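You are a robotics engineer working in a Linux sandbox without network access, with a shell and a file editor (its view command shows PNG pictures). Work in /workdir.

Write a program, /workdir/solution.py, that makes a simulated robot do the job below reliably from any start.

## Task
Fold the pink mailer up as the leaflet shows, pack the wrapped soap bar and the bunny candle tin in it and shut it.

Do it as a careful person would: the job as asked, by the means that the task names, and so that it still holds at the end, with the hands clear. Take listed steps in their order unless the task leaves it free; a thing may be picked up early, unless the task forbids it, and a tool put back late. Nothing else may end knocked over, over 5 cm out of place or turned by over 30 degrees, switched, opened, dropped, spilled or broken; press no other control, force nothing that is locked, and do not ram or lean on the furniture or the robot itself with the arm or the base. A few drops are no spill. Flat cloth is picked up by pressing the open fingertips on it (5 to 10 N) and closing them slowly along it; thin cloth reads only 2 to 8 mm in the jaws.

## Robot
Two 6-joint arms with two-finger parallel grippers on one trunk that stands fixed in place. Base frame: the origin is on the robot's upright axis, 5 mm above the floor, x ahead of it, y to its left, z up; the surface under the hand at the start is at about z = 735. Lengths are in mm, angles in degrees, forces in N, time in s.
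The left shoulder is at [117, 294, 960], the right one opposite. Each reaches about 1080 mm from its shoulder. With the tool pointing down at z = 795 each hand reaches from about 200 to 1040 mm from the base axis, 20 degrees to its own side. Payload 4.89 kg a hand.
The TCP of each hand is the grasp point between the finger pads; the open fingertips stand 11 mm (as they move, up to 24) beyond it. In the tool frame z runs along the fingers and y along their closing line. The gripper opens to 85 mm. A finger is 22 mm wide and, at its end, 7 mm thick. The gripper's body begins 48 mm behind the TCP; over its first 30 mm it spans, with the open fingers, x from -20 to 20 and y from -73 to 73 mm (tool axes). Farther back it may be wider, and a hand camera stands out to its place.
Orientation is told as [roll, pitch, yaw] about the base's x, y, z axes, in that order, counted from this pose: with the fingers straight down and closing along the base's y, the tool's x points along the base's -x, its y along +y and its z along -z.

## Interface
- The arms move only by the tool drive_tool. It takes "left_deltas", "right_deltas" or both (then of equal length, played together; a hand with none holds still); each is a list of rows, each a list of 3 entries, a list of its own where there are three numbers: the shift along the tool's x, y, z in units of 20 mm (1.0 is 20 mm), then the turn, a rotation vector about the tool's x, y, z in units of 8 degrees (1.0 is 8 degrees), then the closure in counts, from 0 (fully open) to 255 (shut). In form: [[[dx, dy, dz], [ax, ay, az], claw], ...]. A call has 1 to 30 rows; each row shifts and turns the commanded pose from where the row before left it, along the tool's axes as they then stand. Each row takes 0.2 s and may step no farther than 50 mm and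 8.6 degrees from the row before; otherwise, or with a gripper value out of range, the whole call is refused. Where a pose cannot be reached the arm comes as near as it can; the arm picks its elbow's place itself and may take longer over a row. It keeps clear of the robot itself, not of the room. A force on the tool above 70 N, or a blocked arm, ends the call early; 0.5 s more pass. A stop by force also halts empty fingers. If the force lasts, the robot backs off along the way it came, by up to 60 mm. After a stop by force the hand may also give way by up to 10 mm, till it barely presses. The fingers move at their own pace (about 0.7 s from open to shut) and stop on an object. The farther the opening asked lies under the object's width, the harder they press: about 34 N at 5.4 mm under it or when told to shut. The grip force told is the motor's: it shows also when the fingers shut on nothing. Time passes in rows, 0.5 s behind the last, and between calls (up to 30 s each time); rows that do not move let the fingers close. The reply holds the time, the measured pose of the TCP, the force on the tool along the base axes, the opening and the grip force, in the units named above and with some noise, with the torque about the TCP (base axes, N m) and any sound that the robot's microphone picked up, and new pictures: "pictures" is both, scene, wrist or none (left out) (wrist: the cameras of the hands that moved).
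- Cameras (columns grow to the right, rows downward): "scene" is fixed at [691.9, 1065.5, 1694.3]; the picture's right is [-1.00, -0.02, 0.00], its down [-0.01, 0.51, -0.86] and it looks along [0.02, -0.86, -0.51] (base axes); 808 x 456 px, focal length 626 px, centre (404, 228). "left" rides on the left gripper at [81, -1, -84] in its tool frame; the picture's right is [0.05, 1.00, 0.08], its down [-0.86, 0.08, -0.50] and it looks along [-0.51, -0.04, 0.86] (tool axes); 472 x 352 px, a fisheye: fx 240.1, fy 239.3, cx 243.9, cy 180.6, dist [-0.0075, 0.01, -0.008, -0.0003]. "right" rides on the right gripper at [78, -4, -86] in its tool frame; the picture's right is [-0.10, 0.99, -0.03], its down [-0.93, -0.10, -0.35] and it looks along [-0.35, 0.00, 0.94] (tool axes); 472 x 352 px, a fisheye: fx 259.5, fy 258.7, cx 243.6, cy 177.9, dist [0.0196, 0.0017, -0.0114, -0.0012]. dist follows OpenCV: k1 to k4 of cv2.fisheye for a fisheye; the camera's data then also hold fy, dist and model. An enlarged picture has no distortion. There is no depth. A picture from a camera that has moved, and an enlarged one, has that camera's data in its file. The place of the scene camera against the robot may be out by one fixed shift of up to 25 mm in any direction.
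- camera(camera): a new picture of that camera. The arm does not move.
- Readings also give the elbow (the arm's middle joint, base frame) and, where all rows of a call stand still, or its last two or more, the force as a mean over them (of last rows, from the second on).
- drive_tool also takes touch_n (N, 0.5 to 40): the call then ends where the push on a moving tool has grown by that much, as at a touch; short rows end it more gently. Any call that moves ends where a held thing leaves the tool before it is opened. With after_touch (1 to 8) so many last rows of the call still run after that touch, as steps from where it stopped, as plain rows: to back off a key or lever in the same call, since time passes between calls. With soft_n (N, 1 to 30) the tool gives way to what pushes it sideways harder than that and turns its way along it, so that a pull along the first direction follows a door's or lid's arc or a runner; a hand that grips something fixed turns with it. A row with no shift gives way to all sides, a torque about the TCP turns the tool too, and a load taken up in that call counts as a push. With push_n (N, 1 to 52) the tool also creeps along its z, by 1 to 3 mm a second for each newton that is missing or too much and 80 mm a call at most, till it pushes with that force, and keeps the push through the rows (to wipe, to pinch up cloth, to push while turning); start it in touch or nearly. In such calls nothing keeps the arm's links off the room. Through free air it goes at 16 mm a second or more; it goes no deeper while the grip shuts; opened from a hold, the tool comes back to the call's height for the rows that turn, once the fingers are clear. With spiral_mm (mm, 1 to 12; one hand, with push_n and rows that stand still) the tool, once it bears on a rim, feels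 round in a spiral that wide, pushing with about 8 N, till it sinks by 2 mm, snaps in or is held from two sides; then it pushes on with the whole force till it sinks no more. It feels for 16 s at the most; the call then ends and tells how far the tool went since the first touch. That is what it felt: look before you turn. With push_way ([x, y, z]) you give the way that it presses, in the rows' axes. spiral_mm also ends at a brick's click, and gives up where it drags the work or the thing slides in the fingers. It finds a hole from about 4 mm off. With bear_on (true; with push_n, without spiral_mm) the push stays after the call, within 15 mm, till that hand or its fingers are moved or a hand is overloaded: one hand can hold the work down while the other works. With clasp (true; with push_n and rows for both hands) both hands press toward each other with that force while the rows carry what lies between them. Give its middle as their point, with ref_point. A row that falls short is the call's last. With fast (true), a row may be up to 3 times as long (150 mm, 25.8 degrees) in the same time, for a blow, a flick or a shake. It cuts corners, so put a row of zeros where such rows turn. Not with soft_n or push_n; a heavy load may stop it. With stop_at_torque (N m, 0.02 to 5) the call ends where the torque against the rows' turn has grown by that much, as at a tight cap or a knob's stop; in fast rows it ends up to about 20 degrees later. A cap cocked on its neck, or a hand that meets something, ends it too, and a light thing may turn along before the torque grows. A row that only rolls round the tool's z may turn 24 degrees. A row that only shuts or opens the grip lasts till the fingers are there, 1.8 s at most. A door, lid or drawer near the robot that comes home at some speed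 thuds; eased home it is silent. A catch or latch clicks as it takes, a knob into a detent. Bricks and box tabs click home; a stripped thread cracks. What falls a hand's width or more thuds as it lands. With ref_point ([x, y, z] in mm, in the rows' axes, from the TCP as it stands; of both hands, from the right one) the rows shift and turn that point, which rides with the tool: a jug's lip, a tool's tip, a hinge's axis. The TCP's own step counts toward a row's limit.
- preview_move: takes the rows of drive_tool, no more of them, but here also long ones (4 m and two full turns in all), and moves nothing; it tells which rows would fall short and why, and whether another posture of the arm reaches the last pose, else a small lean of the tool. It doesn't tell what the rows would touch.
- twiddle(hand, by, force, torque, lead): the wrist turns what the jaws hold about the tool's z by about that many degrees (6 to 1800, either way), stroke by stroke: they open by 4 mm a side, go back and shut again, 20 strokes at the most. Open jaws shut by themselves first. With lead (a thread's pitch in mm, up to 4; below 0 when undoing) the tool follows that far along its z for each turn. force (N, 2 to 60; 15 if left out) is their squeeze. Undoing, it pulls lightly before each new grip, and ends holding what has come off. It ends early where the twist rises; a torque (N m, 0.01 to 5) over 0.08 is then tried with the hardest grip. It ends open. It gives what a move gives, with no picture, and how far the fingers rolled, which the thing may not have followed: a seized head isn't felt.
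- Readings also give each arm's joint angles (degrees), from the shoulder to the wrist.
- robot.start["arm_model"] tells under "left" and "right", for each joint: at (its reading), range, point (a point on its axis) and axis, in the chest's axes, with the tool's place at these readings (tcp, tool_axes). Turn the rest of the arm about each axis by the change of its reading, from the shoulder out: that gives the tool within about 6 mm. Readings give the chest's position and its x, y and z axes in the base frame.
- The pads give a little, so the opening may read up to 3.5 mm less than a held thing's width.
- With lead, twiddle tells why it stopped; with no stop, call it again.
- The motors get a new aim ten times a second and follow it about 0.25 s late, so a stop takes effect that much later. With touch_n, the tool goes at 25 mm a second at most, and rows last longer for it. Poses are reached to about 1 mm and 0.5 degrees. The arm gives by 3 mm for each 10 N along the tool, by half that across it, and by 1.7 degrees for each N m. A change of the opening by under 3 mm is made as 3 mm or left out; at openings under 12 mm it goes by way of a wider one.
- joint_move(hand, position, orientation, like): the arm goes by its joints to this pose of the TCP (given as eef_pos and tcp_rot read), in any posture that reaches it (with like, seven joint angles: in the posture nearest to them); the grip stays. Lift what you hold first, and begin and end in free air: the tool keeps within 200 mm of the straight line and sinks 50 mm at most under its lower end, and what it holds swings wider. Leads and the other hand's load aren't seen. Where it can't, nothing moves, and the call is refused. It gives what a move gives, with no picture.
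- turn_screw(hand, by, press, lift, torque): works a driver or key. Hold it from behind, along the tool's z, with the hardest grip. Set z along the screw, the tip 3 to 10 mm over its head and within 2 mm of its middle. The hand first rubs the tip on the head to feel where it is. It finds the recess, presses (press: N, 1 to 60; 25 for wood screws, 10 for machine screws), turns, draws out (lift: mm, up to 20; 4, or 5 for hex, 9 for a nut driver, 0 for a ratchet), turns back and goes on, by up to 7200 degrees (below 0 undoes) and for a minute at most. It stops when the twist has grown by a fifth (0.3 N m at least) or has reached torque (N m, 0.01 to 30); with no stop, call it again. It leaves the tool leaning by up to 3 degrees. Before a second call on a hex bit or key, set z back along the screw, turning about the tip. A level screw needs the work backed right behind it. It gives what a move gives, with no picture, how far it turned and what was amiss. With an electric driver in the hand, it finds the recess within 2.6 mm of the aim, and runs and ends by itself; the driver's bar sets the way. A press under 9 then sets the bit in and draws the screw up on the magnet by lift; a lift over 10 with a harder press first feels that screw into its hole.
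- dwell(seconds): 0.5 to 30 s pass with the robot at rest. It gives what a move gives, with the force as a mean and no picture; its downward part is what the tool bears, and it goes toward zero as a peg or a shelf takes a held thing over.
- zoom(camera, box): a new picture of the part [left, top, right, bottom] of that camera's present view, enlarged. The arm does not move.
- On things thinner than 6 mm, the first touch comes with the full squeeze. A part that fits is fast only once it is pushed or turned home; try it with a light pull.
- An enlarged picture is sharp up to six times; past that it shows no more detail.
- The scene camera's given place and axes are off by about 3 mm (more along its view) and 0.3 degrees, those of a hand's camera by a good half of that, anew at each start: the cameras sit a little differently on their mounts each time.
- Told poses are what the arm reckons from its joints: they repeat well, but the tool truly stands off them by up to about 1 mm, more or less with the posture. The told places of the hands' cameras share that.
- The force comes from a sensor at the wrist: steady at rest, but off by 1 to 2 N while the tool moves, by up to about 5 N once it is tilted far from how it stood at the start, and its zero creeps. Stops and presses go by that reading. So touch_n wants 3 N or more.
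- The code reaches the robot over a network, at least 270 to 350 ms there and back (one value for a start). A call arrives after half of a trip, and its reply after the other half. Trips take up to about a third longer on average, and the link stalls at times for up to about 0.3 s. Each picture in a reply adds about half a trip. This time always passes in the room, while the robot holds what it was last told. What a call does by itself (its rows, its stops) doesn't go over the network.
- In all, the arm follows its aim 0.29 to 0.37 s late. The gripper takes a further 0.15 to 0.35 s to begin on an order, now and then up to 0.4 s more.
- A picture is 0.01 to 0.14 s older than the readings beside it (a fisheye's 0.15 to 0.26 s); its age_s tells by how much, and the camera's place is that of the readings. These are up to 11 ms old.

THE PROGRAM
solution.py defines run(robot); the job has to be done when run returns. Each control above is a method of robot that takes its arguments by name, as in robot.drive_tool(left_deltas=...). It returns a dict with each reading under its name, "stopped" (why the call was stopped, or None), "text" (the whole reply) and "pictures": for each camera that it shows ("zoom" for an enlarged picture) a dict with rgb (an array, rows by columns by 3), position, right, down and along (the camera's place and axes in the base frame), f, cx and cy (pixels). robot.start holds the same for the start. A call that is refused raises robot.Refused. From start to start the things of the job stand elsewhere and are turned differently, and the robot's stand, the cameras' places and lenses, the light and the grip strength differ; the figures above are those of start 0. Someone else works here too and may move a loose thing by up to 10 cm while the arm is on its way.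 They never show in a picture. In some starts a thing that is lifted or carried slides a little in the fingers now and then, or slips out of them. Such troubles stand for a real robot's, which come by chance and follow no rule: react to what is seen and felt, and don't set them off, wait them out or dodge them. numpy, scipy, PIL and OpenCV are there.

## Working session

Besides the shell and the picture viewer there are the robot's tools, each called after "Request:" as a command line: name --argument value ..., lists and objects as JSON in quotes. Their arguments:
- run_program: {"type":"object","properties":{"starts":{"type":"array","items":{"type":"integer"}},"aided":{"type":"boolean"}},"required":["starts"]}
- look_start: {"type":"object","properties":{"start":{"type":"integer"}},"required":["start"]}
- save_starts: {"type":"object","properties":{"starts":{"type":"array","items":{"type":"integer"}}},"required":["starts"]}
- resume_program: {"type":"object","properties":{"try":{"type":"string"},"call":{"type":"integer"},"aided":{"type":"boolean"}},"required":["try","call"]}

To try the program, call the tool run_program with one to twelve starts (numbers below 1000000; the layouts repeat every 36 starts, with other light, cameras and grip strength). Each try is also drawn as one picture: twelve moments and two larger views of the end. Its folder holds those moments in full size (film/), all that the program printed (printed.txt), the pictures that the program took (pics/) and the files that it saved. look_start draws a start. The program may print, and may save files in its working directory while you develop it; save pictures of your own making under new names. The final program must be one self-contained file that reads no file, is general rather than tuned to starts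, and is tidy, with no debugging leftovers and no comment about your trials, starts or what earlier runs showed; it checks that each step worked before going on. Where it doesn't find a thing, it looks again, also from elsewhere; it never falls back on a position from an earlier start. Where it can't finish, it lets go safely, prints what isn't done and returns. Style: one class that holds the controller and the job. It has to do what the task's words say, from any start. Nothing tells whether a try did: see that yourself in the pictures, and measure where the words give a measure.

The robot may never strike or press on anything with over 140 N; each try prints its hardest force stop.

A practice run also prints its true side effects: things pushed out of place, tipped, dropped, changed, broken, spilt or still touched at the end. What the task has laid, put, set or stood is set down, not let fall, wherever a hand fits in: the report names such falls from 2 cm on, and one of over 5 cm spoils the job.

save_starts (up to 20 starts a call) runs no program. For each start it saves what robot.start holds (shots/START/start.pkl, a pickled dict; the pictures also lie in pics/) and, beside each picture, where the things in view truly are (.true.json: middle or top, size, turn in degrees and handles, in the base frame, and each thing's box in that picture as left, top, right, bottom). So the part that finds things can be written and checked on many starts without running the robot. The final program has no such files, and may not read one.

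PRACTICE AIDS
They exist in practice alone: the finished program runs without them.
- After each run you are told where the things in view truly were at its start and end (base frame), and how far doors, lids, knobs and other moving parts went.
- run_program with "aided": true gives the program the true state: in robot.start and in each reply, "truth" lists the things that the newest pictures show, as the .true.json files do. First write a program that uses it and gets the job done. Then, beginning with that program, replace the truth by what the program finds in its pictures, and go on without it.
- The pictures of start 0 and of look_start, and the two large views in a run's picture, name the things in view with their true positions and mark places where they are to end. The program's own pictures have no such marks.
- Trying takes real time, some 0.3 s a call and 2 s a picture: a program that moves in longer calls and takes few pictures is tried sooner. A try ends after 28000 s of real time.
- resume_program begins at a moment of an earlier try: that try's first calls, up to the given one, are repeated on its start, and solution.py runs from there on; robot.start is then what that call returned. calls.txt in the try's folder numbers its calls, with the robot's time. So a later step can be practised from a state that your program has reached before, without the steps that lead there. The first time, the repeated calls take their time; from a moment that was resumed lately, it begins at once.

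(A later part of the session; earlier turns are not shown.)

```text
truly, parts that move: pink mailer left back ear turns from 90 (shut) to 0 (open) degrees: 0 at the start, -46.8 to 158.1 on the way, 89.5 at the end; pink mailer left inner wall turns from 90 (shut) to 0 (open) degrees: -0 at the start, -0 to 131.9 on the way, 85.8 at the end; pink mailer left wall top turns from 90 (shut) to 0 (open) degrees: -0 at the start, -0.8 to 94.8 on the way, 93.5 at the end; pink mailer left outer wall turns from 90 (shut) to 0 (open) degrees: -0 at the start, -0.1 to 90.5 on the way, 89.6 at the end; pink mailer left lid wing turns from 90 (shut) to 0 (open) degrees: 0 at the start, 0 to 161.6 on the way, 92 at the end; pink mailer left front ear turns from 90 (shut) to 0 (open) degrees: -0 at the start, -55.4 to 159.9 on the way, 89.4 at the end; pink mailer back wall turns from 90 (shut) to 0 (open) degrees: -0 at the start, -0.1 to 152.8 on the way, 91.2 at the end; pink mailer lid turns from 90 (shut) to 0 (open) degrees: -0 at the start, -10.7 to 91.4 on the way, 91.4 at the end
Could not pack the soap: the soap is not in the jaws.
The mailer is packed and shut.

start 1115: the program ran to its end; ended at 868 s after 321 calls; force stops 0; side effects: none; picture: runs/066_start1115/film.png
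truly, at the start (base frame, mm): pink mailer middle [720.0, 4.0, 735.0], turned 156.0 degrees; wrapped soap bar middle [906.0, -356.0, 745.0], turned 119.0 degrees; pink mailer inside top [718.0, 0.0, 737.0], turned 156.0 degrees; bunny candle tin middle [690.0, 260.0, 743.0], turned 75.0 degrees; pink mailer tuck flap middle [620.0, -217.0, 735.0], turned to -0.0 degrees (shut 90.0, open 0.0); pink mailer right front ear middle [651.0, 125.0, 735.0], turned to -0.0 degrees (shut 90.0, open 0.0); pink mailer front wall middle [754.0, 79.0, 735.0], turned to 0.0 degrees (shut 90.0, open 0.0); striped carousel roof middle [654.0, 383.0, 759.0], turned -139.0 degrees; pink mailer lid middle [652.0, -146.0, 735.0], turned to -0.0 degrees (shut 90.0, open 0.0); pink mailer left lid wing middle [748.0, -189.0, 735.0], turned to 0.0 degrees (shut 90.0, open 0.0); pink mailer right outer wall middle [606.0, 56.0, 735.0], turned to -0.0 degrees (shut 90.0, open 0.0); pink mailer right wall top middle [574.0, 70.0, 735.0], turned to -0.0 degrees (shut 90.0, open 0.0); pink mailer right inner wall middle [543.0, 84.0, 735.0], turned to -0.0 degrees (shut 90.0, open 0.0); pink mailer right lid wing middle [556.0, -102.0, 735.0], turned to 0.0 degrees (shut 90.0, open 0.0); pink mailer left front ear middle [856.0, 32.0, 735.0], turned to -0.0 degrees (shut 90.0, open 0.0); pink mailer back wall middle [686.0, -72.0, 735.0], turned to -0.0 degrees (shut 90.0, open 0.0)
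truly, at the end (base frame, mm): pink mailer middle [545.0, -31.0, 735.0], turned -90.0 degrees; pink mailer right wall top middle [545.0, -121.0, 798.0], turned to 91.7 degrees (shut 90.0, open 0.0); pink mailer left wall top middle [545.0, 60.0, 798.0], turned to 93.0 degrees (shut 90.0, open 0.0); pink mailer right lid wing middle [547.0, -112.0, 773.0], turned to 92.9 degrees (shut 90.0, open 0.0); pink mailer left lid wing middle [547.0, 50.0, 773.0], turned to 92.8 degrees (shut 90.0, open 0.0); pink mailer right outer wall middle [545.0, -124.0, 767.0], turned to 89.6 degrees (shut 90.0, open 0.0); pink mailer left outer wall middle [545.0, 63.0, 767.0], turned to 89.6 degrees (shut 90.0, open 0.0); pink mailer right inner wall middle [545.0, -117.0, 768.0], turned to 87.7 degrees (shut 90.0, open 0.0); pink mailer left inner wall middle [545.0, 56.0, 768.0], turned to 86.4 degrees (shut 90.0, open 0.0); pink mailer lid middle [546.0, -31.0, 796.0], turned to 91.4 degrees (shut 90.0, open 0.0); pink mailer front wall middle [493.0, -31.0, 767.0], turned to 89.2 degrees (shut 90.0, open 0.0); pink mailer tuck flap middle [496.0, -31.0, 766.0], turned to 88.1 degrees (shut 90.0, open 0.0); pink mailer back wall middle [596.0, -31.0, 767.0], turned to 91.2 degrees (shut 90.0, open 0.0); striped carousel roof middle [654.0, 383.0, 759.0], turned -139.0 degrees
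truly, parts that move: pink mailer tuck flap turns from 90 (shut) to 0 (open) degrees: -0 at the start, -0 to 117.5 on the way, 88.1 at the end; pink mailer right front ear turns from 90 (shut) to 0 (open) degrees: -0 at the start, -51.6 to 158.5 on the way, 89.4 at the end; pink mailer front wall turns from 90 (shut) to 0 (open) degrees: 0 at the start, 0 to 154.6 on the way, 89.2 at the end; pink mailer lid turns from 90 (shut) to 0 (open) degrees: -0 at the start, -3.9 to 91.5 on the way, 91.4 at the end; pink mailer left lid wing turns from 90 (shut) to 0 (open) degrees: 0 at the start, 0 to 162.9 on the way, 92.8 at the end; pink mailer right outer wall turns from 90 (shut) to 0 (open) degrees: -0 at the start, -0.1 to 90.5 on the way, 89.6 at the end; pink mailer right wall top turns from 90 (shut) to 0 (open) degrees: -0 at the start, -0.7 to 94 on the way, 91.7 at the end; pink mailer right inner wall turns from 90 (shut) to 0 (open) degrees: -0 at the start, -0 to 131 on the way, 87.7 at the end
The mailer is packed and shut.

start 1116: the program ran to its end; ended at 839 s after 328 calls; force stops 0; side effects: none; picture: runs/066_start1116/film.png
truly, at the start (base frame, mm): pink mailer middle [690.0, -296.0, 736.0], turned 119.0 degrees; wrapped soap bar middle [683.0, -604.0, 745.0], turned 40.0 degrees; pink mailer inside top [687.0, -298.0, 738.0], turned 119.0 degrees; bunny candle tin middle [845.0, -77.0, 744.0], turned 120.0 degrees; pink mailer tuck flap middle [479.0, -414.0, 736.0], turned to -0.0 degrees (shut 90.0, open 0.0); pink mailer lid middle [546.0, -376.0, 736.0], turned to -0.0 degrees (shut 90.0, open 0.0); pink mailer left lid wing middle [598.0, -468.0, 736.0], turned to 0.0 degrees (shut 90.0, open 0.0);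 pink mailer right lid wing middle [495.0, -284.0, 736.0], turned to 0.0 degrees (shut 90.0, open 0.0); pink mailer back wall middle [617.0, -337.0, 736.0], turned to -0.0 degrees (shut 90.0, open 0.0); pink mailer left back ear middle [674.0, -434.0, 736.0], turned to 0.0 degrees (shut 90.0, open 0.0); pink mailer right inner wall middle [596.0, -127.0, 736.0], turned to -0.0 degrees (shut 90.0, open 0.0); pink mailer right wall top middle [612.0, -157.0, 736.0], turned to -0.0 degrees (shut 90.0, open 0.0); pink mailer right back ear middle [564.0, -238.0, 736.0], turned to 0.0 degrees (shut 90.0, open 0.0); pink mailer right outer wall middle [629.0, -187.0, 736.0], turned to -0.0 degrees (shut 90.0, open 0.0); pink mailer right front ear middle [706.0, -158.0, 736.0], turned to -0.0 degrees (shut 90.0, open 0.0); pink mailer left outer wall middle [751.0, -405.0, 736.0], turned to -0.0 degrees (shut 90.0, open 0.0)
truly, at the end (base frame, mm): pink mailer right wall top middle [528.0, -299.0, 799.0], turned to 91.8 degrees (shut 90.0, open 0.0); pink mailer left wall top middle [567.0, -123.0, 799.0], turned to 93.4 degrees (shut 90.0, open 0.0); pink mailer left lid wing middle [566.0, -133.0, 774.0], turned to 93.6 degrees (shut 90.0, open 0.0); pink mailer right lid wing middle [531.0, -291.0, 774.0], turned to 92.3 degrees (shut 90.0, open 0.0); pink mailer left outer wall middle [568.0, -120.0, 768.0], turned to 89.6 degrees (shut 90.0, open 0.0); pink mailer right outer wall middle [527.0, -302.0, 768.0], turned to 89.6 degrees (shut 90.0, open 0.0); pink mailer right inner wall middle [529.0, -295.0, 768.0], turned to 87.6 degrees (shut 90.0, open 0.0); pink mailer left inner wall middle [566.0, -127.0, 768.0], turned to 85.9 degrees (shut 90.0, open 0.0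); pink mailer lid middle [548.0, -211.0, 797.0], turned to 91.4 degrees (shut 90.0, open 0.0); pink mailer front wall middle [497.0, -200.0, 768.0], turned to 89.2 degrees (shut 90.0, open 0.0); pink mailer back wall middle [597.0, -222.0, 768.0], turned to 91.2 degrees (shut 90.0, open 0.0); striped carousel roof middle [756.0, 145.0, 760.0], turned -60.0 degrees
truly, parts that move: pink mailer tuck flap turns from 90 (shut) to 0 (open) degrees: -0 at the start, -0 to 115.9 on the way, 88.1 at the end; pink mailer lid turns from 90 (shut) to 0 (open) degrees: -0 at the start, -8.3 to 91.5 on the way, 91.4 at the end; pink mailer left lid wing turns from 90 (shut) to 0 (open) degrees: 0 at the start, 0 to 162.7 on the way, 93.6 at the end; pink mailer right lid wing turns from 90 (shut) to 0 (open) degrees: 0 at the start, 0 to 162.5 on the way, 92.3 at the end; pink mailer back wall turns from 90 (shut) to 0 (open) degrees: -0 at the start, -0 to 151.7 on the way, 91.2 at the end; pink mailer left back ear turns from 90 (shut) to 0 (open) degrees: 0 at the start, -42.4 to 157.3 on the way, 89.5 at the end; pink mailer right inner wall turns from 90 (shut) to 0 (open) degrees: -0 at the start, -0 to 132.3 on the way, 87.6 at the end; pink mailer right wall top turns from 90 (shut) to 0 (open) degrees: -0 at the start, -0.8 to 94.6 on the way, 91.8 at the end
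Could not pack the soap: the load has slipped out of the jaws.
The mailer is packed and shut.

start 1117: the program ran to its end; ended at 881 s after 319 calls; force stops 0; side effects: none; picture: runs/066_start1117/film.png
truly, at the start (base frame, mm): pink mailer middle [829.0, 301.0, 743.0], turned 153.0 degrees; wrapped soap bar middle [982.0, -15.0, 751.0], turned 142.0 degrees; pink mailer inside top [827.0, 297.0, 744.0], turned 153.0 degrees; bunny candle tin middle [762.0, 530.0, 750.0], turned -171.0 degrees; pink mailer right inner wall middle [656.0, 389.0, 743.0], turned to -0.0 degrees (shut 90.0, open 0.0); pink mailer right wall top middle [686.0, 373.0, 743.0], turned to -0.0 degrees (shut 90.0, open 0.0); striped carousel roof middle [591.0, 614.0, 765.0], turned -115.0 degrees; pink mailer right outer wall middle [718.0, 358.0, 743.0], turned to -0.0 degrees (shut 90.0, open 0.0); pink mailer right front ear middle [766.0, 425.0, 743.0], turned to -0.0 degrees (shut 90.0, open 0.0); pink mailer right back ear middle [692.0, 279.0, 743.0], turned to 0.0 degrees (shut 90.0, open 0.0); pink mailer front wall middle [866.0, 374.0, 743.0], turned to 0.0 degrees (shut 90.0, open 0.0); pink mailer right lid wing middle [661.0, 202.0, 743.0], turned to 0.0 degrees (shut 90.0, open 0.0); pink mailer back wall middle [791.0, 227.0, 743.0], turned to -0.0 degrees (shut 90.0, open 0.0)
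truly, at the end (base frame, mm): pink mailer left wall top middle [586.0, 264.0, 805.0], turned to 93.7 degrees (shut 90.0, open 0.0); pink mailer right wall top middle [638.0, 92.0, 806.0], turned to 91.8 degrees (shut 90.0, open 0.0); pink mailer left lid wing middle [590.0, 256.0, 780.0], turned to 91.5 degrees (shut 90.0, open 0.0); pink mailer right lid wing middle [636.0, 102.0, 780.0], turned to 94.4 degrees (shut 90.0, open 0.0); pink mailer left outer wall middle [585.0, 268.0, 774.0], turned to 89.6 degrees (shut 90.0, open 0.0); pink mailer left inner wall middle [587.0, 261.0, 775.0], turned to 85.7 degrees (shut 90.0, open 0.0); pink mailer right outer wall middle [638.0, 88.0, 774.0], turned to 89.6 degrees (shut 90.0, open 0.0); pink mailer right inner wall middle [636.0, 95.0, 775.0], turned to 87.6 degrees (shut 90.0, open 0.0); pink mailer lid middle [612.0, 178.0, 803.0], turned to 91.4 degrees (shut 90.0, open 0.0); pink mailer front wall middle [562.0, 163.0, 774.0], turned to 89.2 degrees (shut 90.0, open 0.0); pink mailer back wall middle [660.0, 193.0, 774.0], turned to 91.2 degrees (shut 90.0, open 0.0); striped carousel roof middle [591.0, 614.0, 765.0], turned -115.0 degrees
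truly, parts that move: pink mailer right inner wall turns from 90 (shut) to 0 (open) degrees: -0 at the start, -0 to 134.6 on the way, 87.6 at the end; pink mailer right wall top turns from 90 (shut) to 0 (open) degrees: -0 at the start, -0.7 to 94.8 on the way, 91.8 at the end; pink mailer right outer wall turns from 90 (shut) to 0 (open) degrees: -0 at the start, -0 to 90.5 on the way, 89.6 at the end; pink mailer right front ear turns from 90 (shut) to 0 (open) degrees: -0 at the start, -51 to 163.6 on the way, 89.4 at the end; pink mailer right back ear turns from 90 (shut) to 0 (open) degrees: 0 at the start, -43.4 to 157.3 on the way, 89.5 at the end; pink mailer front wall turns from 90 (shut) to 0 (open) degrees: 0 at the start, 0 to 154.4 on the way, 89.2 at the end; pink mailer right lid wing turns from 90 (shut) to 0 (open) degrees: 0 at the start, -0.2 to 163.6 on the way, 94.4 at the end; pink mailer back wall turns from 90 (shut) to 0 (open) degrees: -0 at the start, -0 to 151.9 on the way, 91.2 at the end
The mailer is packed and shut.

start 1118: the program ran to its end; ended at 786 s after 296 calls; force stops 0; side effects: none; picture: runs/066_start1118/film.png
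truly, at the start (base frame, mm): pink mailer middle [640.0, -140.0, 741.0], turned 109.0 degrees; wrapped soap bar middle [744.0, 88.0, 750.0], turned 68.0 degrees; pink mailer inside top [636.0, -141.0, 742.0], turned 109.0 degrees; bunny candle tin middle [709.0, -437.0, 749.0], turned -135.0 degrees; pink mailer right inner wall middle [578.0, 44.0, 741.0], turned to -0.0 degrees (shut 90.0, open 0.0); pink mailer right wall top middle [589.0, 11.0, 741.0], turned to -0.0 degrees (shut 90.0, open 0.0); pink mailer right outer wall middle [600.0, -22.0, 741.0], turned to -0.0 degrees (shut 90.0, open 0.0); pink mailer right front ear middle [681.0, -7.0, 741.0], turned to -0.0 degrees (shut 90.0, open 0.0); pink mailer right back ear middle [527.0, -60.0, 741.0], turned to 0.0 degrees (shut 90.0, open 0.0); striped carousel roof middle [647.0, 267.0, 765.0], turned -73.0 degrees; pink mailer left lid wing middle [518.0, -292.0, 741.0], turned to 0.0 degrees (shut 90.0, open 0.0); pink mailer front wall middle [718.0, -114.0, 741.0], turned to 0.0 degrees (shut 90.0, open 0.0); pink mailer right lid wing middle [451.0, -93.0, 741.0], turned to 0.0 degrees (shut 90.0, open 0.0); pink mailer back wall middle [561.0, -167.0, 741.0], turned to -0.0 degrees (shut 90.0, open 0.0); pink mailer tuck flap middle [410.0, -218.0, 741.0], turned to -0.0 degrees (shut 90.0, open 0.0); pink mailer left back ear middle [599.0, -273.0, 741.0], turned to 0.0 degrees (shut 90.0, open 0.0)
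truly, at the end (base frame, mm): pink mailer right wall top middle [451.0, -182.0, 804.0], turned to 92.0 degrees (shut 90.0, open 0.0); pink mailer left wall top middle [493.0, -7.0, 804.0], turned to 93.2 degrees (shut 90.0, open 0.0); pink mailer right lid wing middle [455.0, -174.0, 779.0], turned to 92.8 degrees (shut 90.0, open 0.0); pink mailer left lid wing middle [493.0, -16.0, 779.0], turned to 93.1 degrees (shut 90.0, open 0.0); pink mailer left outer wall middle [494.0, -4.0, 773.0], turned to 89.6 degrees (shut 90.0, open 0.0); pink mailer right outer wall middle [450.0, -186.0, 773.0], turned to 89.6 degrees (shut 90.0, open 0.0); pink mailer right inner wall middle [452.0, -179.0, 773.0], turned to 87.3 degrees (shut 90.0, open 0.0); pink mailer left inner wall middle [492.0, -11.0, 773.0], turned to 86.2 degrees (shut 90.0, open 0.0); pink mailer lid middle [472.0, -95.0, 802.0], turned to 91.4 degrees (shut 90.0, open 0.0); pink mailer front wall middle [422.0, -83.0, 772.0], turned to 89.2 degrees (shut 90.0, open 0.0); pink mailer tuck flap middle [425.0, -83.0, 771.0], turned to 88.1 degrees (shut 90.0, open 0.0); pink mailer back wall middle [522.0, -107.0, 772.0], turned to 91.1 degrees (shut 90.0, open 0.0); striped carousel roof middle [647.0, 267.0, 765.0], turned -73.0 degrees
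truly, parts that move: pink mailer right inner wall turns from 90 (shut) to 0 (open) degrees: -0 at the start, -0 to 130.3 on the way, 87.3 at the end; pink mailer right wall top turns from 90 (shut) to 0 (open) degrees: -0 at the start, -0.7 to 94.8 on the way, 92 at the end; pink mailer right outer wall turns from 90 (shut) to 0 (open) degrees: -0 at the start, -0 to 90.4 on the way, 89.6 at the end; pink mailer right front ear turns from 90 (shut) to 0 (open) degrees: -0 at the start, -24.3 to 162.8 on the way, 89.4 at the end; pink mailer right back ear turns from 90 (shut) to 0 (open) degrees: 0 at the start, -26.7 to 156.2 on the way, 89.4 at the end; pink mailer left lid wing turns from 90 (shut) to 0 (open) degrees: 0 at the start, 0 to 163.6 on the way, 93.1 at the end; pink mailer front wall turns from 90 (shut) to 0 (open) degrees: 0 at the start, 0 to 147.7 on the way, 89.2 at the end; pink mailer right lid wing turns from 90 (shut) to 0 (open) degrees: 0 at the start, 0 to 163 on the way, 92.8 at the end
The mailer is packed and shut.

start 1119: the program ran to its end; ended at 1056 s after 383 calls; force stops 0; side effects: none; picture: runs/066_start1119/film.png
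truly, at the start (base frame, mm): pink mailer middle [719.0, -62.0, 740.0], turned -94.0 degrees; wrapped soap bar middle [952.0, -210.0, 749.0], turned 88.0 degrees; pink mailer inside top [723.0, -63.0, 741.0], turned -94.0 degrees; bunny candle tin middle [868.0, 325.0, 747.0], turned -80.0 degrees; flowered carousel column middle [536.0, 605.0, 794.0], turned -77.0 degrees; pink mailer right inner wall middle [704.0, -256.0, 740.0], turned to -0.0 degrees (shut 90.0, open 0.0); pink mailer right wall top middle [707.0, -222.0, 740.0], turned to -0.0 degrees (shut 90.0, open 0.0); pink mailer right outer wall middle [709.0, -187.0, 740.0], turned to -0.0 degrees (shut 90.0, open 0.0); pink mailer right front ear middle [629.0, -168.0, 740.0], turned to -0.0 degrees (shut 90.0, open 0.0); pink mailer right back ear middle [791.0, -181.0, 740.0], turned to 0.0 degrees (shut 90.0, open 0.0); pink mailer right lid wing middle [875.0, -180.0, 740.0], turned to 0.0 degrees (shut 90.0, open 0.0); pink mailer front wall middle [636.0, -56.0, 740.0], turned to 0.0 degrees (shut 90.0, open 0.0); pink mailer back wall middle [802.0, -69.0, 740.0], turned to -0.0 degrees (shut 90.0, open 0.0); brown carousel bunny middle [469.0, 867.0, 761.0], turned -85.0 degrees; striped carousel roof middle [600.0, 434.0, 762.0], turned -126.0 degrees; round carousel base middle [618.0, 776.0, 847.0], turned -91.0 degrees
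truly, at the end (base frame, mm): pink mailer right wall top middle [503.0, -143.0, 803.0], turned to 92.9 degrees (shut 90.0, open 0.0); pink mailer left wall top middle [459.0, 31.0, 803.0], turned to 93.1 degrees (shut 90.0, open 0.0); pink mailer right lid wing middle [503.0, -134.0, 777.0], turned to 93.0 degrees (shut 90.0, open 0.0); pink mailer left lid wing middle [463.0, 23.0, 778.0], turned to 92.4 degrees (shut 90.0, open 0.0); pink mailer right outer wall middle [504.0, -147.0, 772.0], turned to 89.6 degrees (shut 90.0, open 0.0); pink mailer right inner wall middle [502.0, -140.0, 772.0], turned to 86.4 degrees (shut 90.0, open 0.0); pink mailer left outer wall middle [458.0, 35.0, 772.0], turned to 89.6 degrees (shut 90.0, open 0.0); pink mailer left inner wall middle [460.0, 28.0, 772.0], turned to 86.3 degrees (shut 90.0, open 0.0); pink mailer lid middle [481.0, -56.0, 801.0], turned to 91.4 degrees (shut 90.0, open 0.0); pink mailer front wall middle [431.0, -69.0, 771.0], turned to 89.2 degrees (shut 90.0, open 0.0); pink mailer back wall middle [530.0, -43.0, 771.0], turned to 91.2 degrees (shut 90.0, open 0.0)
truly, parts that move: pink mailer right inner wall turns from 90 (shut) to 0 (open) degrees: -0 at the start, -0 to 130 on the way, 86.4 at the end; pink mailer right wall top turns from 90 (shut) to 0 (open) degrees: -0 at the start, -0.7 to 94.9 on the way, 92.9 at the end; pink mailer right outer wall turns from 90 (shut) to 0 (open) degrees: -0 at the start, -0.1 to 90.4 on the way, 89.6 at the end; pink mailer right front ear turns from 90 (shut) to 0 (open) degrees: -0 at the start, -39.9 to 160.8 on the way, 89.4 at the end; pink mailer right back ear turns from 90 (shut) to 0 (open) degrees: 0 at the start, -48.8 to 156.3 on the way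, 89.4 at the end; pink mailer right lid wing turns from 90 (shut) to 0 (open) degrees: 0 at the start, -0.4 to 163.4 on the way, 93 at the end; pink mailer front wall turns from 90 (shut) to 0 (open) degrees: 0 at the start, 0 to 151.5 on the way, 89.2 at the end; pink mailer back wall turns from 90 (shut) to 0 (open) degrees: -0 at the start, -0 to 153.7 on the way, 91.2 at the end
Could not shut the lid: the fold lid stands at 82 degrees.
Could not shut the lid: the fold lid stands at 83 degrees.
The mailer is packed and shut.

start 1120: the program ran to its end; ended at 828 s after 299 calls; force stops 0; side effects: none; picture: runs/066_start1120/film.png
truly, at the start (base frame, mm): pink mailer middle [591.0, 77.0, 732.0], turned -81.0 degrees; wrapped soap bar middle [876.0, -34.0, 742.0], turned -132.0 degrees; pink mailer inside top [595.0, 78.0, 734.0], turned -81.0 degrees; bunny candle tin middle [723.0, 304.0, 740.0], turned 104.0 degrees; pink mailer left inner wall middle [560.0, 268.0, 732.0], turned to -0.0 degrees (shut 90.0, open 0.0); pink mailer left wall top middle [565.0, 235.0, 732.0], turned to -0.0 degrees (shut 90.0, open 0.0); pink mailer left back ear middle [653.0, 201.0, 732.0], turned to 0.0 degrees (shut 90.0, open 0.0); pink mailer right inner wall middle [622.0, -114.0, 732.0], turned to -0.0 degrees (shut 90.0, open 0.0); pink mailer left outer wall middle [571.0, 200.0, 732.0], turned to -0.0 degrees (shut 90.0, open 0.0); pink mailer right wall top middle [616.0, -81.0, 732.0], turned to -0.0 degrees (shut 90.0, open 0.0); pink mailer left lid wing middle [736.0, 207.0, 732.0], turned to 0.0 degrees (shut 90.0, open 0.0); pink mailer right outer wall middle [611.0, -46.0, 732.0], turned to -0.0 degrees (shut 90.0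, open 0.0); striped carousel roof middle [556.0, 483.0, 753.0], turned -97.0 degrees; pink mailer right back ear middle [689.0, -21.0, 732.0], turned to 0.0 degrees (shut 90.0, open 0.0); pink mailer right front ear middle [528.0, -47.0, 732.0], turned to -0.0 degrees (shut 90.0, open 0.0); pink mailer left front ear middle [492.0, 175.0, 732.0], turned to -0.0 degrees (shut 90.0, open 0.0)
truly, at the end (base frame, mm): pink mailer right wall top middle [516.0, -83.0, 795.0], turned to 93.0 degrees (shut 90.0, open 0.0); pink mailer left wall top middle [465.0, 90.0, 795.0], turned to 94.2 degrees (shut 90.0, open 0.0); pink mailer right lid wing middle [515.0, -73.0, 770.0], turned to 93.3 degrees (shut 90.0, open 0.0); pink mailer left lid wing middle [469.0, 81.0, 770.0], turned to 93.9 degrees (shut 90.0, open 0.0); pink mailer left outer wall middle [464.0, 93.0, 764.0], turned to 89.6 degrees (shut 90.0, open 0.0); pink mailer right outer wall middle [517.0, -86.0, 764.0], turned to 89.6 degrees (shut 90.0, open 0.0); pink mailer right inner wall middle [515.0, -79.0, 764.0], turned to 86.4 degrees (shut 90.0, open 0.0); pink mailer left inner wall middle [466.0, 86.0, 764.0], turned to 85.2 degrees (shut 90.0, open 0.0); pink mailer lid middle [491.0, 4.0, 793.0], turned to 91.4 degrees (shut 90.0, open 0.0); pink mailer front wall middle [441.0, -11.0, 764.0], turned to 89.2 degrees (shut 90.0, open 0.0); pink mailer back wall middle [539.0, 18.0, 764.0], turned to 91.2 degrees (shut 90.0, open 0.0)
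truly, parts that move: pink mailer left inner wall turns from 90 (shut) to 0 (open) degrees: -0 at the start, -0 to 110.3 on the way, 85.2 at the end; pink mailer left wall top turns from 90 (shut) to 0 (open) degrees: -0 at the start, -0.8 to 98.3 on the way, 94.2 at the end; pink mailer left back ear turns from 90 (shut) to 0 (open) degrees: 0 at the start, -45 to 157.2 on the way, 89.5 at the end; pink mailer right inner wall turns from 90 (shut) to 0 (open) degrees: -0 at the start, -0 to 111.6 on the way, 86.4 at the end; pink mailer left outer wall turns from 90 (shut) to 0 (open) degrees: -0 at the start, -0 to 90.4 on the way, 89.6 at the end; pink mailer right wall top turns from 90 (shut) to 0 (open) degrees: -0 at the start, -0.8 to 94.9 on the way, 93 at the end; pink mailer left lid wing turns from 90 (shut) to 0 (open) degrees: 0 at the start, 0 to 164.9 on the way, 93.9 at the end; pink mailer right outer wall turns from 90 (shut) to 0 (open) degrees: -0 at the start, -0 to 90.4 on the way, 89.6 at the end
The mailer is packed and shut.

start 1121: the program ran to its end; ended at 785 s after 290 calls; force stops 0; side effects: none; picture: runs/066_start1121/film.png
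truly, at the start (base frame, mm): pink mailer middle [613.0, -254.0, 746.0], turned -18.0 degrees; wrapped soap bar middle [658.0, 157.0, 756.0], turned 62.0 degrees; pink mailer inside top [614.0, -250.0, 748.0], turned -18.0 degrees; bunny candle tin middle [596.0, -501.0, 753.0], turned -140.0 degrees; pink mailer left lid wing middle [564.0, -65.0, 746.0], turned to 0.0 degrees (shut 90.0, open 0.0); pink mailer tuck flap middle [688.0, -24.0, 746.0], turned to -0.0 degrees (shut 90.0, open 0.0); pink mailer left back ear middle [531.0, -142.0, 746.0], turned to 0.0 degrees (shut 90.0, open 0.0); pink mailer lid middle [664.0, -98.0, 746.0], turned to -0.0 degrees (shut 90.0, open 0.0); pink mailer back wall middle [639.0, -175.0, 746.0], turned to -0.0 degrees (shut 90.0, open 0.0); pink mailer left outer wall middle [494.0, -215.0, 746.0], turned to -0.0 degrees (shut 90.0, open 0.0); pink mailer left wall top middle [461.0, -204.0, 746.0], turned to -0.0 degrees (shut 90.0, open 0.0); pink mailer front wall middle [587.0, -333.0, 746.0], turned to 0.0 degrees (shut 90.0, open 0.0); pink mailer left front ear middle [480.0, -297.0, 746.0], turned to -0.0 degrees (shut 90.0, open 0.0); pink mailer left inner wall middle [429.0, -194.0, 746.0], turned to -0.0 degrees (shut 90.0, open 0.0); pink mailer right lid wing middle [764.0, -131.0, 746.0], turned to 0.0 degrees (shut 90.0, open 0.0); pink mailer right front ear middle [694.0, -367.0, 746.0], turned to -0.0 degrees (shut 90.0, open 0.0)
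truly, at the end (base frame, mm): pink mailer left wall top middle [516.0, -41.0, 809.0], turned to 92.9 degrees (shut 90.0, open 0.0); pink mailer right wall top middle [510.0, -221.0, 809.0], turned to 93.4 degrees (shut 90.0, open 0.0); pink mailer left lid wing middle [517.0, -49.0, 784.0], turned to 91.2 degrees (shut 90.0, open 0.0); pink mailer right lid wing middle [512.0, -213.0, 784.0], turned to 90.7 degrees (shut 90.0, open 0.0); pink mailer left outer wall middle [516.0, -37.0, 778.0], turned to 89.6 degrees (shut 90.0, open 0.0); pink mailer left inner wall middle [516.0, -45.0, 778.0], turned to 86.5 degrees (shut 90.0, open 0.0); pink mailer right outer wall middle [510.0, -224.0, 778.0], turned to 89.6 degrees (shut 90.0, open 0.0); pink mailer right inner wall middle [510.0, -217.0, 778.0], turned to 86.0 degrees (shut 90.0, open 0.0); pink mailer lid middle [513.0, -131.0, 807.0], turned to 91.4 degrees (shut 90.0, open 0.0); pink mailer front wall middle [461.0, -129.0, 778.0], turned to 89.3 degrees (shut 90.0, open 0.0); pink mailer back wall middle [564.0, -133.0, 778.0], turned to 91.1 degrees (shut 90.0, open 0.0); striped carousel roof middle [634.0, 297.0, 768.0], turned -76.0 degrees
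truly, parts that move: pink mailer left lid wing turns from 90 (shut) to 0 (open) degrees: 0 at the start, -0.3 to 160.6 on the way, 91.2 at the end; pink mailer tuck flap turns from 90 (shut) to 0 (open) degrees: -0 at the start, -0 to 113.4 on the way, 88.1 at the end; pink mailer left back ear turns from 90 (shut) to 0 (open) degrees: 0 at the start, -27.3 to 156.9 on the way, 89.5 at the end; pink mailer lid turns from 90 (shut) to 0 (open) degrees: -0 at the start, -2.7 to 91.5 on the way, 91.4 at the end; pink mailer back wall turns from 90 (shut) to 0 (open) degrees: -0 at the start, -0 to 148.4 on the way, 91.1 at the end; pink mailer left outer wall turns from 90 (shut) to 0 (open) degrees: -0 at the start, -0.1 to 90.4 on the way, 89.6 at the end; pink mailer left wall top turns from 90 (shut) to 0 (open) degrees: -0 at the start, -0.8 to 94.1 on the way, 92.9 at the end; pink mailer front wall turns from 90 (shut) to 0 (open) degrees: 0 at the start, 0 to 148.3 on the way, 89.3 at the end
The mailer is packed and shut.

start 1122: the program ran to its end; ended at 562 s after 218 calls; force stops 1, the hardest at 70 N; side effects: none; picture: runs/066_start1122/film.png
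truly, at the start (base frame, mm): pink mailer middle [611.0, -351.0, 736.0], turned -37.0 degrees; wrapped soap bar middle [779.0, 8.0, 745.0], turned 62.0 degrees; pink mailer inside top [613.0, -347.0, 737.0], turned -37.0 degrees; bunny candle tin middle [527.0, -532.0, 744.0], turned -59.0 degrees; pink mailer front wall middle [561.0, -417.0, 736.0], turned to 0.0 degrees (shut 90.0, open 0.0); pink mailer left front ear middle [472.0, -348.0, 736.0], turned to -0.0 degrees (shut 90.0, open 0.0); pink mailer right front ear middle [652.0, -483.0, 736.0], turned to -0.0 degrees (shut 90.0, open 0.0); pink mailer left lid wing middle [626.0, -156.0, 736.0], turned to 0.0 degrees (shut 90.0, open 0.0); pink mailer left back ear middle [570.0, -218.0, 736.0], turned to 0.0 degrees (shut 90.0, open 0.0); pink mailer left outer wall middle [511.0, -275.0, 736.0], turned to -0.0 degrees (shut 90.0, open 0.0); pink mailer right outer wall middle [711.0, -426.0, 736.0], turned to -0.0 degrees (shut 90.0, open 0.0); pink mailer tuck flap middle [757.0, -157.0, 736.0], turned to -0.0 degrees (shut 90.0, open 0.0); pink mailer left wall top middle [484.0, -254.0, 736.0], turned to -0.0 degrees (shut 90.0, open 0.0); pink mailer right wall top middle [739.0, -447.0, 736.0], turned to -0.0 degrees (shut 90.0, open 0.0); pink mailer left inner wall middle [456.0, -234.0, 736.0], turned to -0.0 degrees (shut 90.0, open 0.0); pink mailer lid middle [710.0, -219.0, 736.0], turned to -0.0 degrees (shut 90.0, open 0.0)
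truly, at the end (base frame, mm): pink mailer middle [471.0, -112.0, 736.0], turned -110.0 degrees; wrapped soap bar middle [779.0, 8.0, 745.0], turned 62.0 degrees; pink mailer inside top [475.0, -113.0, 737.0], turned -110.0 degrees; bunny candle tin middle [527.0, -532.0, 744.0], turned -59.0 degrees; pink mailer tuck flap middle [533.0, -135.0, 922.0], turned to 32.5 degrees (shut 90.0, open 0.0); pink mailer lid middle [536.0, -136.0, 847.0], turned to -0.3 degrees (shut 90.0, open 0.0); pink mailer left lid wing middle [573.0, -37.0, 847.0], turned to 0.2 degrees (shut 90.0, open 0.0); pink mailer right lid wing middle [499.0, -234.0, 847.0], turned to 0.1 degrees (shut 90.0, open 0.0); pink mailer left front ear middle [475.0, -17.0, 766.0], turned to 88.8 degrees (shut 90.0, open 0.0); pink mailer front wall middle [423.0, -94.0, 767.0], turned to 89.6 degrees (shut 90.0, open 0.0); pink mailer left back ear middle [534.0, -39.0, 769.0], turned to 88.9 degrees (shut 90.0, open 0.0); pink mailer back wall middle [524.0, -131.0, 767.0], turned to 81.0 degrees (shut 90.0, open 0.0); pink mailer right front ear middle [412.0, -186.0, 766.0], turned to 89.1 degrees (shut 90.0, open 0.0); pink mailer right back ear middle [471.0, -209.0, 769.0], turned to 86.7 degrees (shut 90.0, open 0.0); pink mailer left outer wall middle [515.0, 5.0, 736.0], turned to 0.1 degrees (shut 90.0, open 0.0); pink mailer right inner wall middle [403.0, -293.0, 736.0], turned to 0.7 degrees (shut 90.0, open 0.0)
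truly, parts that move: pink mailer front wall turns from 90 (shut) to 0 (open) degrees: 0 at the start, 0 to 150.8 on the way, 89.6 at the end; pink mailer left front ear turns from 90 (shut) to 0 (open) degrees: -0 at the start, -36.5 to 160.6 on the way, 88.8 at the end; pink mailer right front ear turns from 90 (shut) to 0 (open) degrees: -0 at the start, -36.5 to 161.3 on the way, 89.1 at the end; pink mailer left lid wing turns from 90 (shut) to 0 (open) degrees: 0 at the start, 0 to 0.2 on the way, 0.2 at the end; pink mailer left back ear turns from 90 (shut) to 0 (open) degrees: 0 at the start, -36.4 to 155.3 on the way, 88.9 at the end; pink mailer left outer wall turns from 90 (shut) to 0 (open) degrees: -0 at the start, -0 to 0.7 on the way, 0.1 at the end; pink mailer right outer wall turns from 90 (shut) to 0 (open) degrees: -0 at the start, -0 to 0.1 on the way, 0.1 at the end; pink mailer tuck flap turns from 90 (shut) to 0 (open) degrees: -0 at the start, -0 to 70 on the way, 32.5 at the end
Could not curl the tuck flap: the fold tuck stands at 3 degrees.
Could not curl the tuck flap: a move was stopped (stopped in row 9 (left hand): the force on the tool passed its limit at 70 N (the readings are from after the stop); the commanded pose is now the measured one).
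Could not roll the right side wall in: a move was stopped (out of reach).
Could not roll the right side wall in: a move was stopped (out of reach).
Could not roll the right side wall in: a move was stopped (out of reach).
Could not roll the right side wall in: a move was stopped (out of reach).
Not done: roll the right side wall in, roll the left side wall in, pack the soap, make room for the tin, pack the tin, fold the lid's right wing, fold the lid's left wing, shut the lid.

start 1123: the program ran to its end; ended at 641 s after 235 calls; force stops 4, the hardest at 79 N; side effects: none; picture: runs/066_start1123/film.png
truly, at the start (base frame, mm): pink mailer middle [807.0, -132.0, 735.0], turned -179.0 degrees; wrapped soap bar middle [816.0, -552.0, 744.0], turned 111.0 degrees; pink mailer inside top [807.0, -136.0, 737.0], turned -179.0 degrees; bunny candle tin middle [796.0, 68.0, 742.0], turned 131.0 degrees; pink mailer right lid wing middle [705.0, -297.0, 735.0], turned to 0.0 degrees (shut 90.0, open 0.0); pink mailer tuck flap middle [811.0, -374.0, 735.0], turned to -0.0 degrees (shut 90.0, open 0.0); pink mailer lid middle [810.0, -296.0, 735.0], turned to -0.0 degrees (shut 90.0, open 0.0); striped carousel roof middle [756.0, 221.0, 759.0], turned -120.0 degrees; flowered carousel column middle [714.0, 339.0, 786.0], turned -86.0 degrees; pink mailer right back ear middle [696.0, -215.0, 735.0], turned to 0.0 degrees (shut 90.0, open 0.0); pink mailer right front ear middle [694.0, -52.0, 735.0], turned to -0.0 degrees (shut 90.0, open 0.0); pink mailer right inner wall middle [614.0, -134.0, 735.0], turned to -0.0 degrees (shut 90.0, open 0.0); pink mailer right wall top middle [647.0, -134.0, 735.0], turned to -0.0 degrees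 (shut 90.0, open 0.0); pink mailer back wall middle [809.0, -215.0, 735.0], turned to -0.0 degrees (shut 90.0, open 0.0); pink mailer right outer wall middle [682.0, -133.0, 735.0], turned to -0.0 degrees (shut 90.0, open 0.0); pink mailer front wall middle [806.0, -49.0, 735.0], turned to 0.0 degrees (shut 90.0, open 0.0)
truly, at the end (base frame, mm): pink mailer middle [556.0, -163.0, 735.0], turned -100.0 degrees; wrapped soap bar middle [816.0, -552.0, 744.0], turned 111.0 degrees; pink mailer inside top [559.0, -164.0, 737.0], turned -100.0 degrees; bunny candle tin middle [796.0, 68.0, 742.0], turned 131.0 degrees; pink mailer tuck flap middle [597.0, -171.0, 922.0], turned to 32.8 degrees (shut 90.0, open 0.0); pink mailer lid middle [610.0, -173.0, 848.0], turned to -0.1 degrees (shut 90.0, open 0.0); pink mailer left lid wing middle [629.0, -70.0, 848.0], turned to 0.2 degrees (shut 90.0, open 0.0); pink mailer right lid wing middle [591.0, -276.0, 848.0], turned to 0.1 degrees (shut 90.0, open 0.0); pink mailer right inner wall middle [533.0, -284.0, 821.0], turned to 9.2 degrees (shut 90.0, open 0.0); pink mailer right wall top middle [532.0, -293.0, 788.0], turned to 47.1 degrees (shut 90.0, open 0.0); pink mailer right front ear middle [512.0, -247.0, 764.0], turned to 89.4 degrees (shut 90.0, open 0.0); pink mailer front wall middle [506.0, -154.0, 767.0], turned to 92.7 degrees (shut 90.0, open 0.0); pink mailer left front ear middle [545.0, -69.0, 764.0], turned to 87.9 degrees (shut 90.0, open 0.0); pink mailer left back ear middle [601.0, -79.0, 766.0], turned to 87.8 degrees (shut 90.0, open 0.0); pink mailer right outer wall middle [535.0, -274.0, 760.0], turned to 51.1 degrees (shut 90.0, open 0.0); pink mailer back wall middle [607.0, -172.0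, 767.0], turned to 88.2 degrees (shut 90.0, open 0.0)
truly, parts that move: pink mailer right lid wing turns from 90 (shut) to 0 (open) degrees: 0 at the start, 0 to 0.2 on the way, 0.1 at the end; pink mailer tuck flap turns from 90 (shut) to 0 (open) degrees: -0 at the start, -0 to 69.7 on the way, 32.8 at the end; pink mailer lid turns from 90 (shut) to 0 (open) degrees: -0 at the start, -2.5 to 13.6 on the way, -0.1 at the end; pink mailer right back ear turns from 90 (shut) to 0 (open) degrees: 0 at the start, -30.3 to 155 on the way, 88.3 at the end; pink mailer right front ear turns from 90 (shut) to 0 (open) degrees: -0 at the start, -56.7 to 162.2 on the way, 89.4 at the end; pink mailer right inner wall turns from 90 (shut) to 0 (open) degrees: -0 at the start, -0 to 22.2 on the way, 9.2 at the end; pink mailer right wall top turns from 90 (shut) to 0 (open) degrees: -0 at the start, -0.7 to 82 on the way, 47.1 at the end; pink mailer back wall turns from 90 (shut) to 0 (open) degrees: -0 at the start, -0.1 to 148.9 on the way, 88.2 at the end
Could not roll the right side wall in: a move was stopped (stopped in row 18 (right hand): the force on the tool passed its limit at 78 N (the readings are from after the stop); the commanded pose is now the measured one).
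Could not roll the right side wall in: a move was stopped (stopped in row 18 (right hand): the force on the tool passed its limit at 79 N (the readings are from after the stop); the commanded pose is now the measured one).
Could not roll the right side wall in: a move was stopped (stopped in row 18 (right hand): the force on the tool passed its limit at 78 N (the readings are from after the stop); the commanded pose is now the measured one).
Could not roll the right side wall in: a move was stopped (stopped in row 18 (right hand): the force on the tool passed its limit at 75 N (the readings are from after the stop); the commanded pose is now the measured one).
Not done: roll the right side wall in, roll the left side wall in, pack the soap, make room for the tin, pack the tin, fold the lid's right wing, fold the lid's left wing, shut the lid.
```

```bash
cd /workdir && RETRY=2 ./mk 9
```

```text
(no output)
```

Request:
run_program --starts '[1122,1123]' --aided true

```text
start 1122: the program ran to its end; ended at 488 s after 184 calls; force stops 0; side effects: gift mailer is still touched; picture: runs/067_start1122/film.png
truly, at the start (base frame, mm): pink mailer middle [611.0, -351.0, 736.0], turned -37.0 degrees; wrapped soap bar middle [779.0, 8.0, 745.0], turned 62.0 degrees; pink mailer inside top [613.0, -347.0, 737.0], turned -37.0 degrees; bunny candle tin middle [527.0, -532.0, 744.0], turned -59.0 degrees; pink mailer front wall middle [561.0, -417.0, 736.0], turned to 0.0 degrees (shut 90.0, open 0.0); pink mailer left front ear middle [472.0, -348.0, 736.0], turned to -0.0 degrees (shut 90.0, open 0.0); pink mailer right front ear middle [652.0, -483.0, 736.0], turned to -0.0 degrees (shut 90.0, open 0.0); pink mailer left lid wing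 middle [626.0, -156.0, 736.0], turned to 0.0 degrees (shut 90.0, open 0.0); pink mailer left back ear middle [570.0, -218.0, 736.0], turned to 0.0 degrees (shut 90.0, open 0.0); pink mailer left outer wall middle [511.0, -275.0, 736.0], turned to -0.0 degrees (shut 90.0, open 0.0); pink mailer right outer wall middle [711.0, -426.0, 736.0], turned to -0.0 degrees (shut 90.0, open 0.0); pink mailer tuck flap middle [757.0, -157.0, 736.0], turned to -0.0 degrees (shut 90.0, open 0.0); pink mailer left wall top middle [484.0, -254.0, 736.0], turned to -0.0 degrees (shut 90.0, open 0.0); pink mailer right wall top middle [739.0, -447.0, 736.0], turned to -0.0 degrees (shut 90.0, open 0.0); pink mailer left inner wall middle [456.0, -234.0, 736.0], turned to -0.0 degrees (shut 90.0, open 0.0); pink mailer lid middle [710.0, -219.0, 736.0], turned to -0.0 degrees (shut 90.0, open 0.0)
truly, at the end (base frame, mm): pink mailer middle [470.0, -110.0, 736.0], turned -111.0 degrees; wrapped soap bar middle [779.0, 8.0, 745.0], turned 62.0 degrees; pink mailer inside top [474.0, -111.0, 737.0], turned -111.0 degrees; bunny candle tin middle [527.0, -532.0, 744.0], turned -59.0 degrees; pink mailer left back ear middle [535.0, -38.0, 769.0], turned to 89.6 degrees (shut 90.0, open 0.0); pink mailer back wall middle [523.0, -130.0, 767.0], turned to 80.5 degrees (shut 90.0, open 0.0); pink mailer left front ear middle [476.0, -15.0, 766.0], turned to 88.0 degrees (shut 90.0, open 0.0); pink mailer front wall middle [422.0, -91.0, 767.0], turned to 89.5 degrees (shut 90.0, open 0.0); pink mailer left outer wall middle [515.0, 7.0, 736.0], turned to 0.1 degrees (shut 90.0, open 0.0); pink mailer right front ear middle [411.0, -184.0, 766.0], turned to 88.9 degrees (shut 90.0, open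 0.0); pink mailer lid middle [536.0, -135.0, 847.0], turned to -0.3 degrees (shut 90.0, open 0.0); pink mailer left lid wing middle [574.0, -37.0, 847.0], turned to 0.2 degrees (shut 90.0, open 0.0); pink mailer left wall top middle [528.0, 39.0, 736.0], turned to -0.8 degrees (shut 90.0, open 0.0); pink mailer right wall top middle [413.0, -259.0, 736.0], turned to -0.8 degrees (shut 90.0, open 0.0); pink mailer right outer wall middle [425.0, -227.0, 736.0], turned to 0.1 degrees (shut 90.0, open 0.0); pink mailer right inner wall middle [401.0, -291.0, 736.0], turned to 0.7 degrees (shut 90.0, open 0.0)
truly, parts that move: pink mailer front wall turns from 90 (shut) to 0 (open) degrees: 0 at the start, 0 to 150.6 on the way, 89.5 at the end; pink mailer left front ear turns from 90 (shut) to 0 (open) degrees: -0 at the start, -35.7 to 159.2 on the way, 88 at the end; pink mailer right front ear turns from 90 (shut) to 0 (open) degrees: -0 at the start, -35.7 to 161 on the way, 88.9 at the end; pink mailer left lid wing turns from 90 (shut) to 0 (open) degrees: 0 at the start, 0 to 0.2 on the way, 0.2 at the end; pink mailer left back ear turns from 90 (shut) to 0 (open) degrees: 0 at the start, -31.1 to 157 on the way, 89.6 at the end; pink mailer left outer wall turns from 90 (shut) to 0 (open) degrees: -0 at the start, -0 to 0.7 on the way, 0.1 at the end; pink mailer right outer wall turns from 90 (shut) to 0 (open) degrees: -0 at the start, -0 to 0.1 on the way, 0.1 at the end; pink mailer tuck flap turns from 90 (shut) to 0 (open) degrees: -0 at the start, -0 to 68.2 on the way, 32 at the end
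Could not curl the tuck flap: the fold tuck stands at 3 degrees.
Could not roll the right side wall in: a move was stopped (out of reach).
Could not roll the right side wall in: a move was stopped (out of reach).

start 1123: the program ran to its end; ended at 248 s after 101 calls; force stops 1, the hardest at 70 N; side effects: gift mailer is still touched; picture: runs/067_start1123/film.png
truly, at the start (base frame, mm): pink mailer middle [807.0, -132.0, 735.0], turned -179.0 degrees; wrapped soap bar middle [816.0, -552.0, 744.0], turned 111.0 degrees; pink mailer inside top [807.0, -136.0, 737.0], turned -179.0 degrees; bunny candle tin middle [796.0, 68.0, 742.0], turned 131.0 degrees; pink mailer right lid wing middle [705.0, -297.0, 735.0], turned to 0.0 degrees (shut 90.0, open 0.0); pink mailer tuck flap middle [811.0, -374.0, 735.0], turned to -0.0 degrees (shut 90.0, open 0.0); pink mailer lid middle [810.0, -296.0, 735.0], turned to -0.0 degrees (shut 90.0, open 0.0); striped carousel roof middle [756.0, 221.0, 759.0], turned -120.0 degrees; flowered carousel column middle [714.0, 339.0, 786.0], turned -86.0 degrees; pink mailer right back ear middle [696.0, -215.0, 735.0], turned to 0.0 degrees (shut 90.0, open 0.0); pink mailer right front ear middle [694.0, -52.0, 735.0], turned to -0.0 degrees (shut 90.0, open 0.0); pink mailer right inner wall middle [614.0, -134.0, 735.0], turned to -0.0 degrees (shut 90.0, open 0.0); pink mailer right wall top middle [647.0, -134.0, 735.0], turned to -0.0 degrees (shut 90.0, open 0.0); pink mailer back wall middle [809.0, -215.0, 735.0], turned to -0.0 degrees (shut 90.0, open 0.0); pink mailer right outer wall middle [682.0, -133.0, 735.0], turned to -0.0 degrees (shut 90.0, open 0.0); pink mailer front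 wall middle [806.0, -49.0, 735.0], turned to 0.0 degrees (shut 90.0, open 0.0)
truly, at the end (base frame, mm): pink mailer middle [537.0, -176.0, 735.0], turned -92.0 degrees; wrapped soap bar middle [816.0, -552.0, 744.0], turned 111.0 degrees; pink mailer inside top [541.0, -176.0, 737.0], turned -92.0 degrees; bunny candle tin middle [796.0, 68.0, 742.0], turned 131.0 degrees; pink mailer back wall middle [620.0, -179.0, 736.0], turned to 0.1 degrees (shut 90.0, open 0.0); pink mailer front wall middle [485.0, -174.0, 767.0], turned to 89.7 degrees (shut 90.0, open 0.0); pink mailer left outer wall middle [541.0, -51.0, 736.0], turned to 0.1 degrees (shut 90.0, open 0.0); pink mailer left back ear middle [622.0, -66.0, 736.0], turned to 0.3 degrees (shut 90.0, open 0.0); pink mailer left front ear middle [478.0, -64.0, 765.0], turned to -29.5 degrees (shut 90.0, open 0.0); pink mailer left wall top middle [543.0, -16.0, 736.0], turned to 0.0 degrees (shut 90.0, open 0.0); pink mailer lid middle [701.0, -182.0, 736.0], turned to -0.1 degrees (shut 90.0, open 0.0); pink mailer left inner wall middle [544.0, 18.0, 736.0], turned to 0.0 degrees (shut 90.0, open 0.0); pink mailer right outer wall middle [532.0, -300.0, 736.0], turned to 0.0 degrees (shut 90.0, open 0.0); pink mailer right back ear middle [614.0, -291.0, 736.0], turned to 0.6 degrees (shut 90.0, open 0.0); pink mailer right front ear middle [470.0, -283.0, 765.0], turned to -29.5 degrees (shut 90.0, open 0.0); pink mailer left lid wing middle [705.0, -77.0, 736.0], turned to 0.3 degrees (shut 90.0, open 0.0)
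truly, parts that move: pink mailer right lid wing turns from 90 (shut) to 0 (open) degrees: 0 at the start, 0 to 0.2 on the way, 0.2 at the end; pink mailer tuck flap turns from 90 (shut) to 0 (open) degrees: -0 at the start, -0 to 6.4 on the way, 1 at the end; pink mailer lid turns from 90 (shut) to 0 (open) degrees: -0 at the start, -0.1 to 7.7 on the way, -0.1 at the end; pink mailer right back ear turns from 90 (shut) to 0 (open) degrees: 0 at the start, 0 to 0.6 on the way, 0.6 at the end; pink mailer right front ear turns from 90 (shut) to 0 (open) degrees: -0 at the start, -56.6 to -0 on the way, -29.5 at the end; pink mailer right inner wall turns from 90 (shut) to 0 (open) degrees: -0 at the start, -0 to -0 on the way, 0 at the end; pink mailer right wall top turns from 90 (shut) to 0 (open) degrees: -0 at the start, -0 to -0 on the way, -0 at the end; pink mailer back wall turns from 90 (shut) to 0 (open) degrees: -0 at the start, -0.1 to 2.7 on the way, 0.1 at the end
Could not curl the tuck flap: a move was stopped (stopped in row 8 (left hand): the force on the tool passed its limit at 70 N (the readings are from after the stop); the commanded pose is now the measured one).
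Could not curl the tuck flap: the fold tuck stands at 0 degrees.
```

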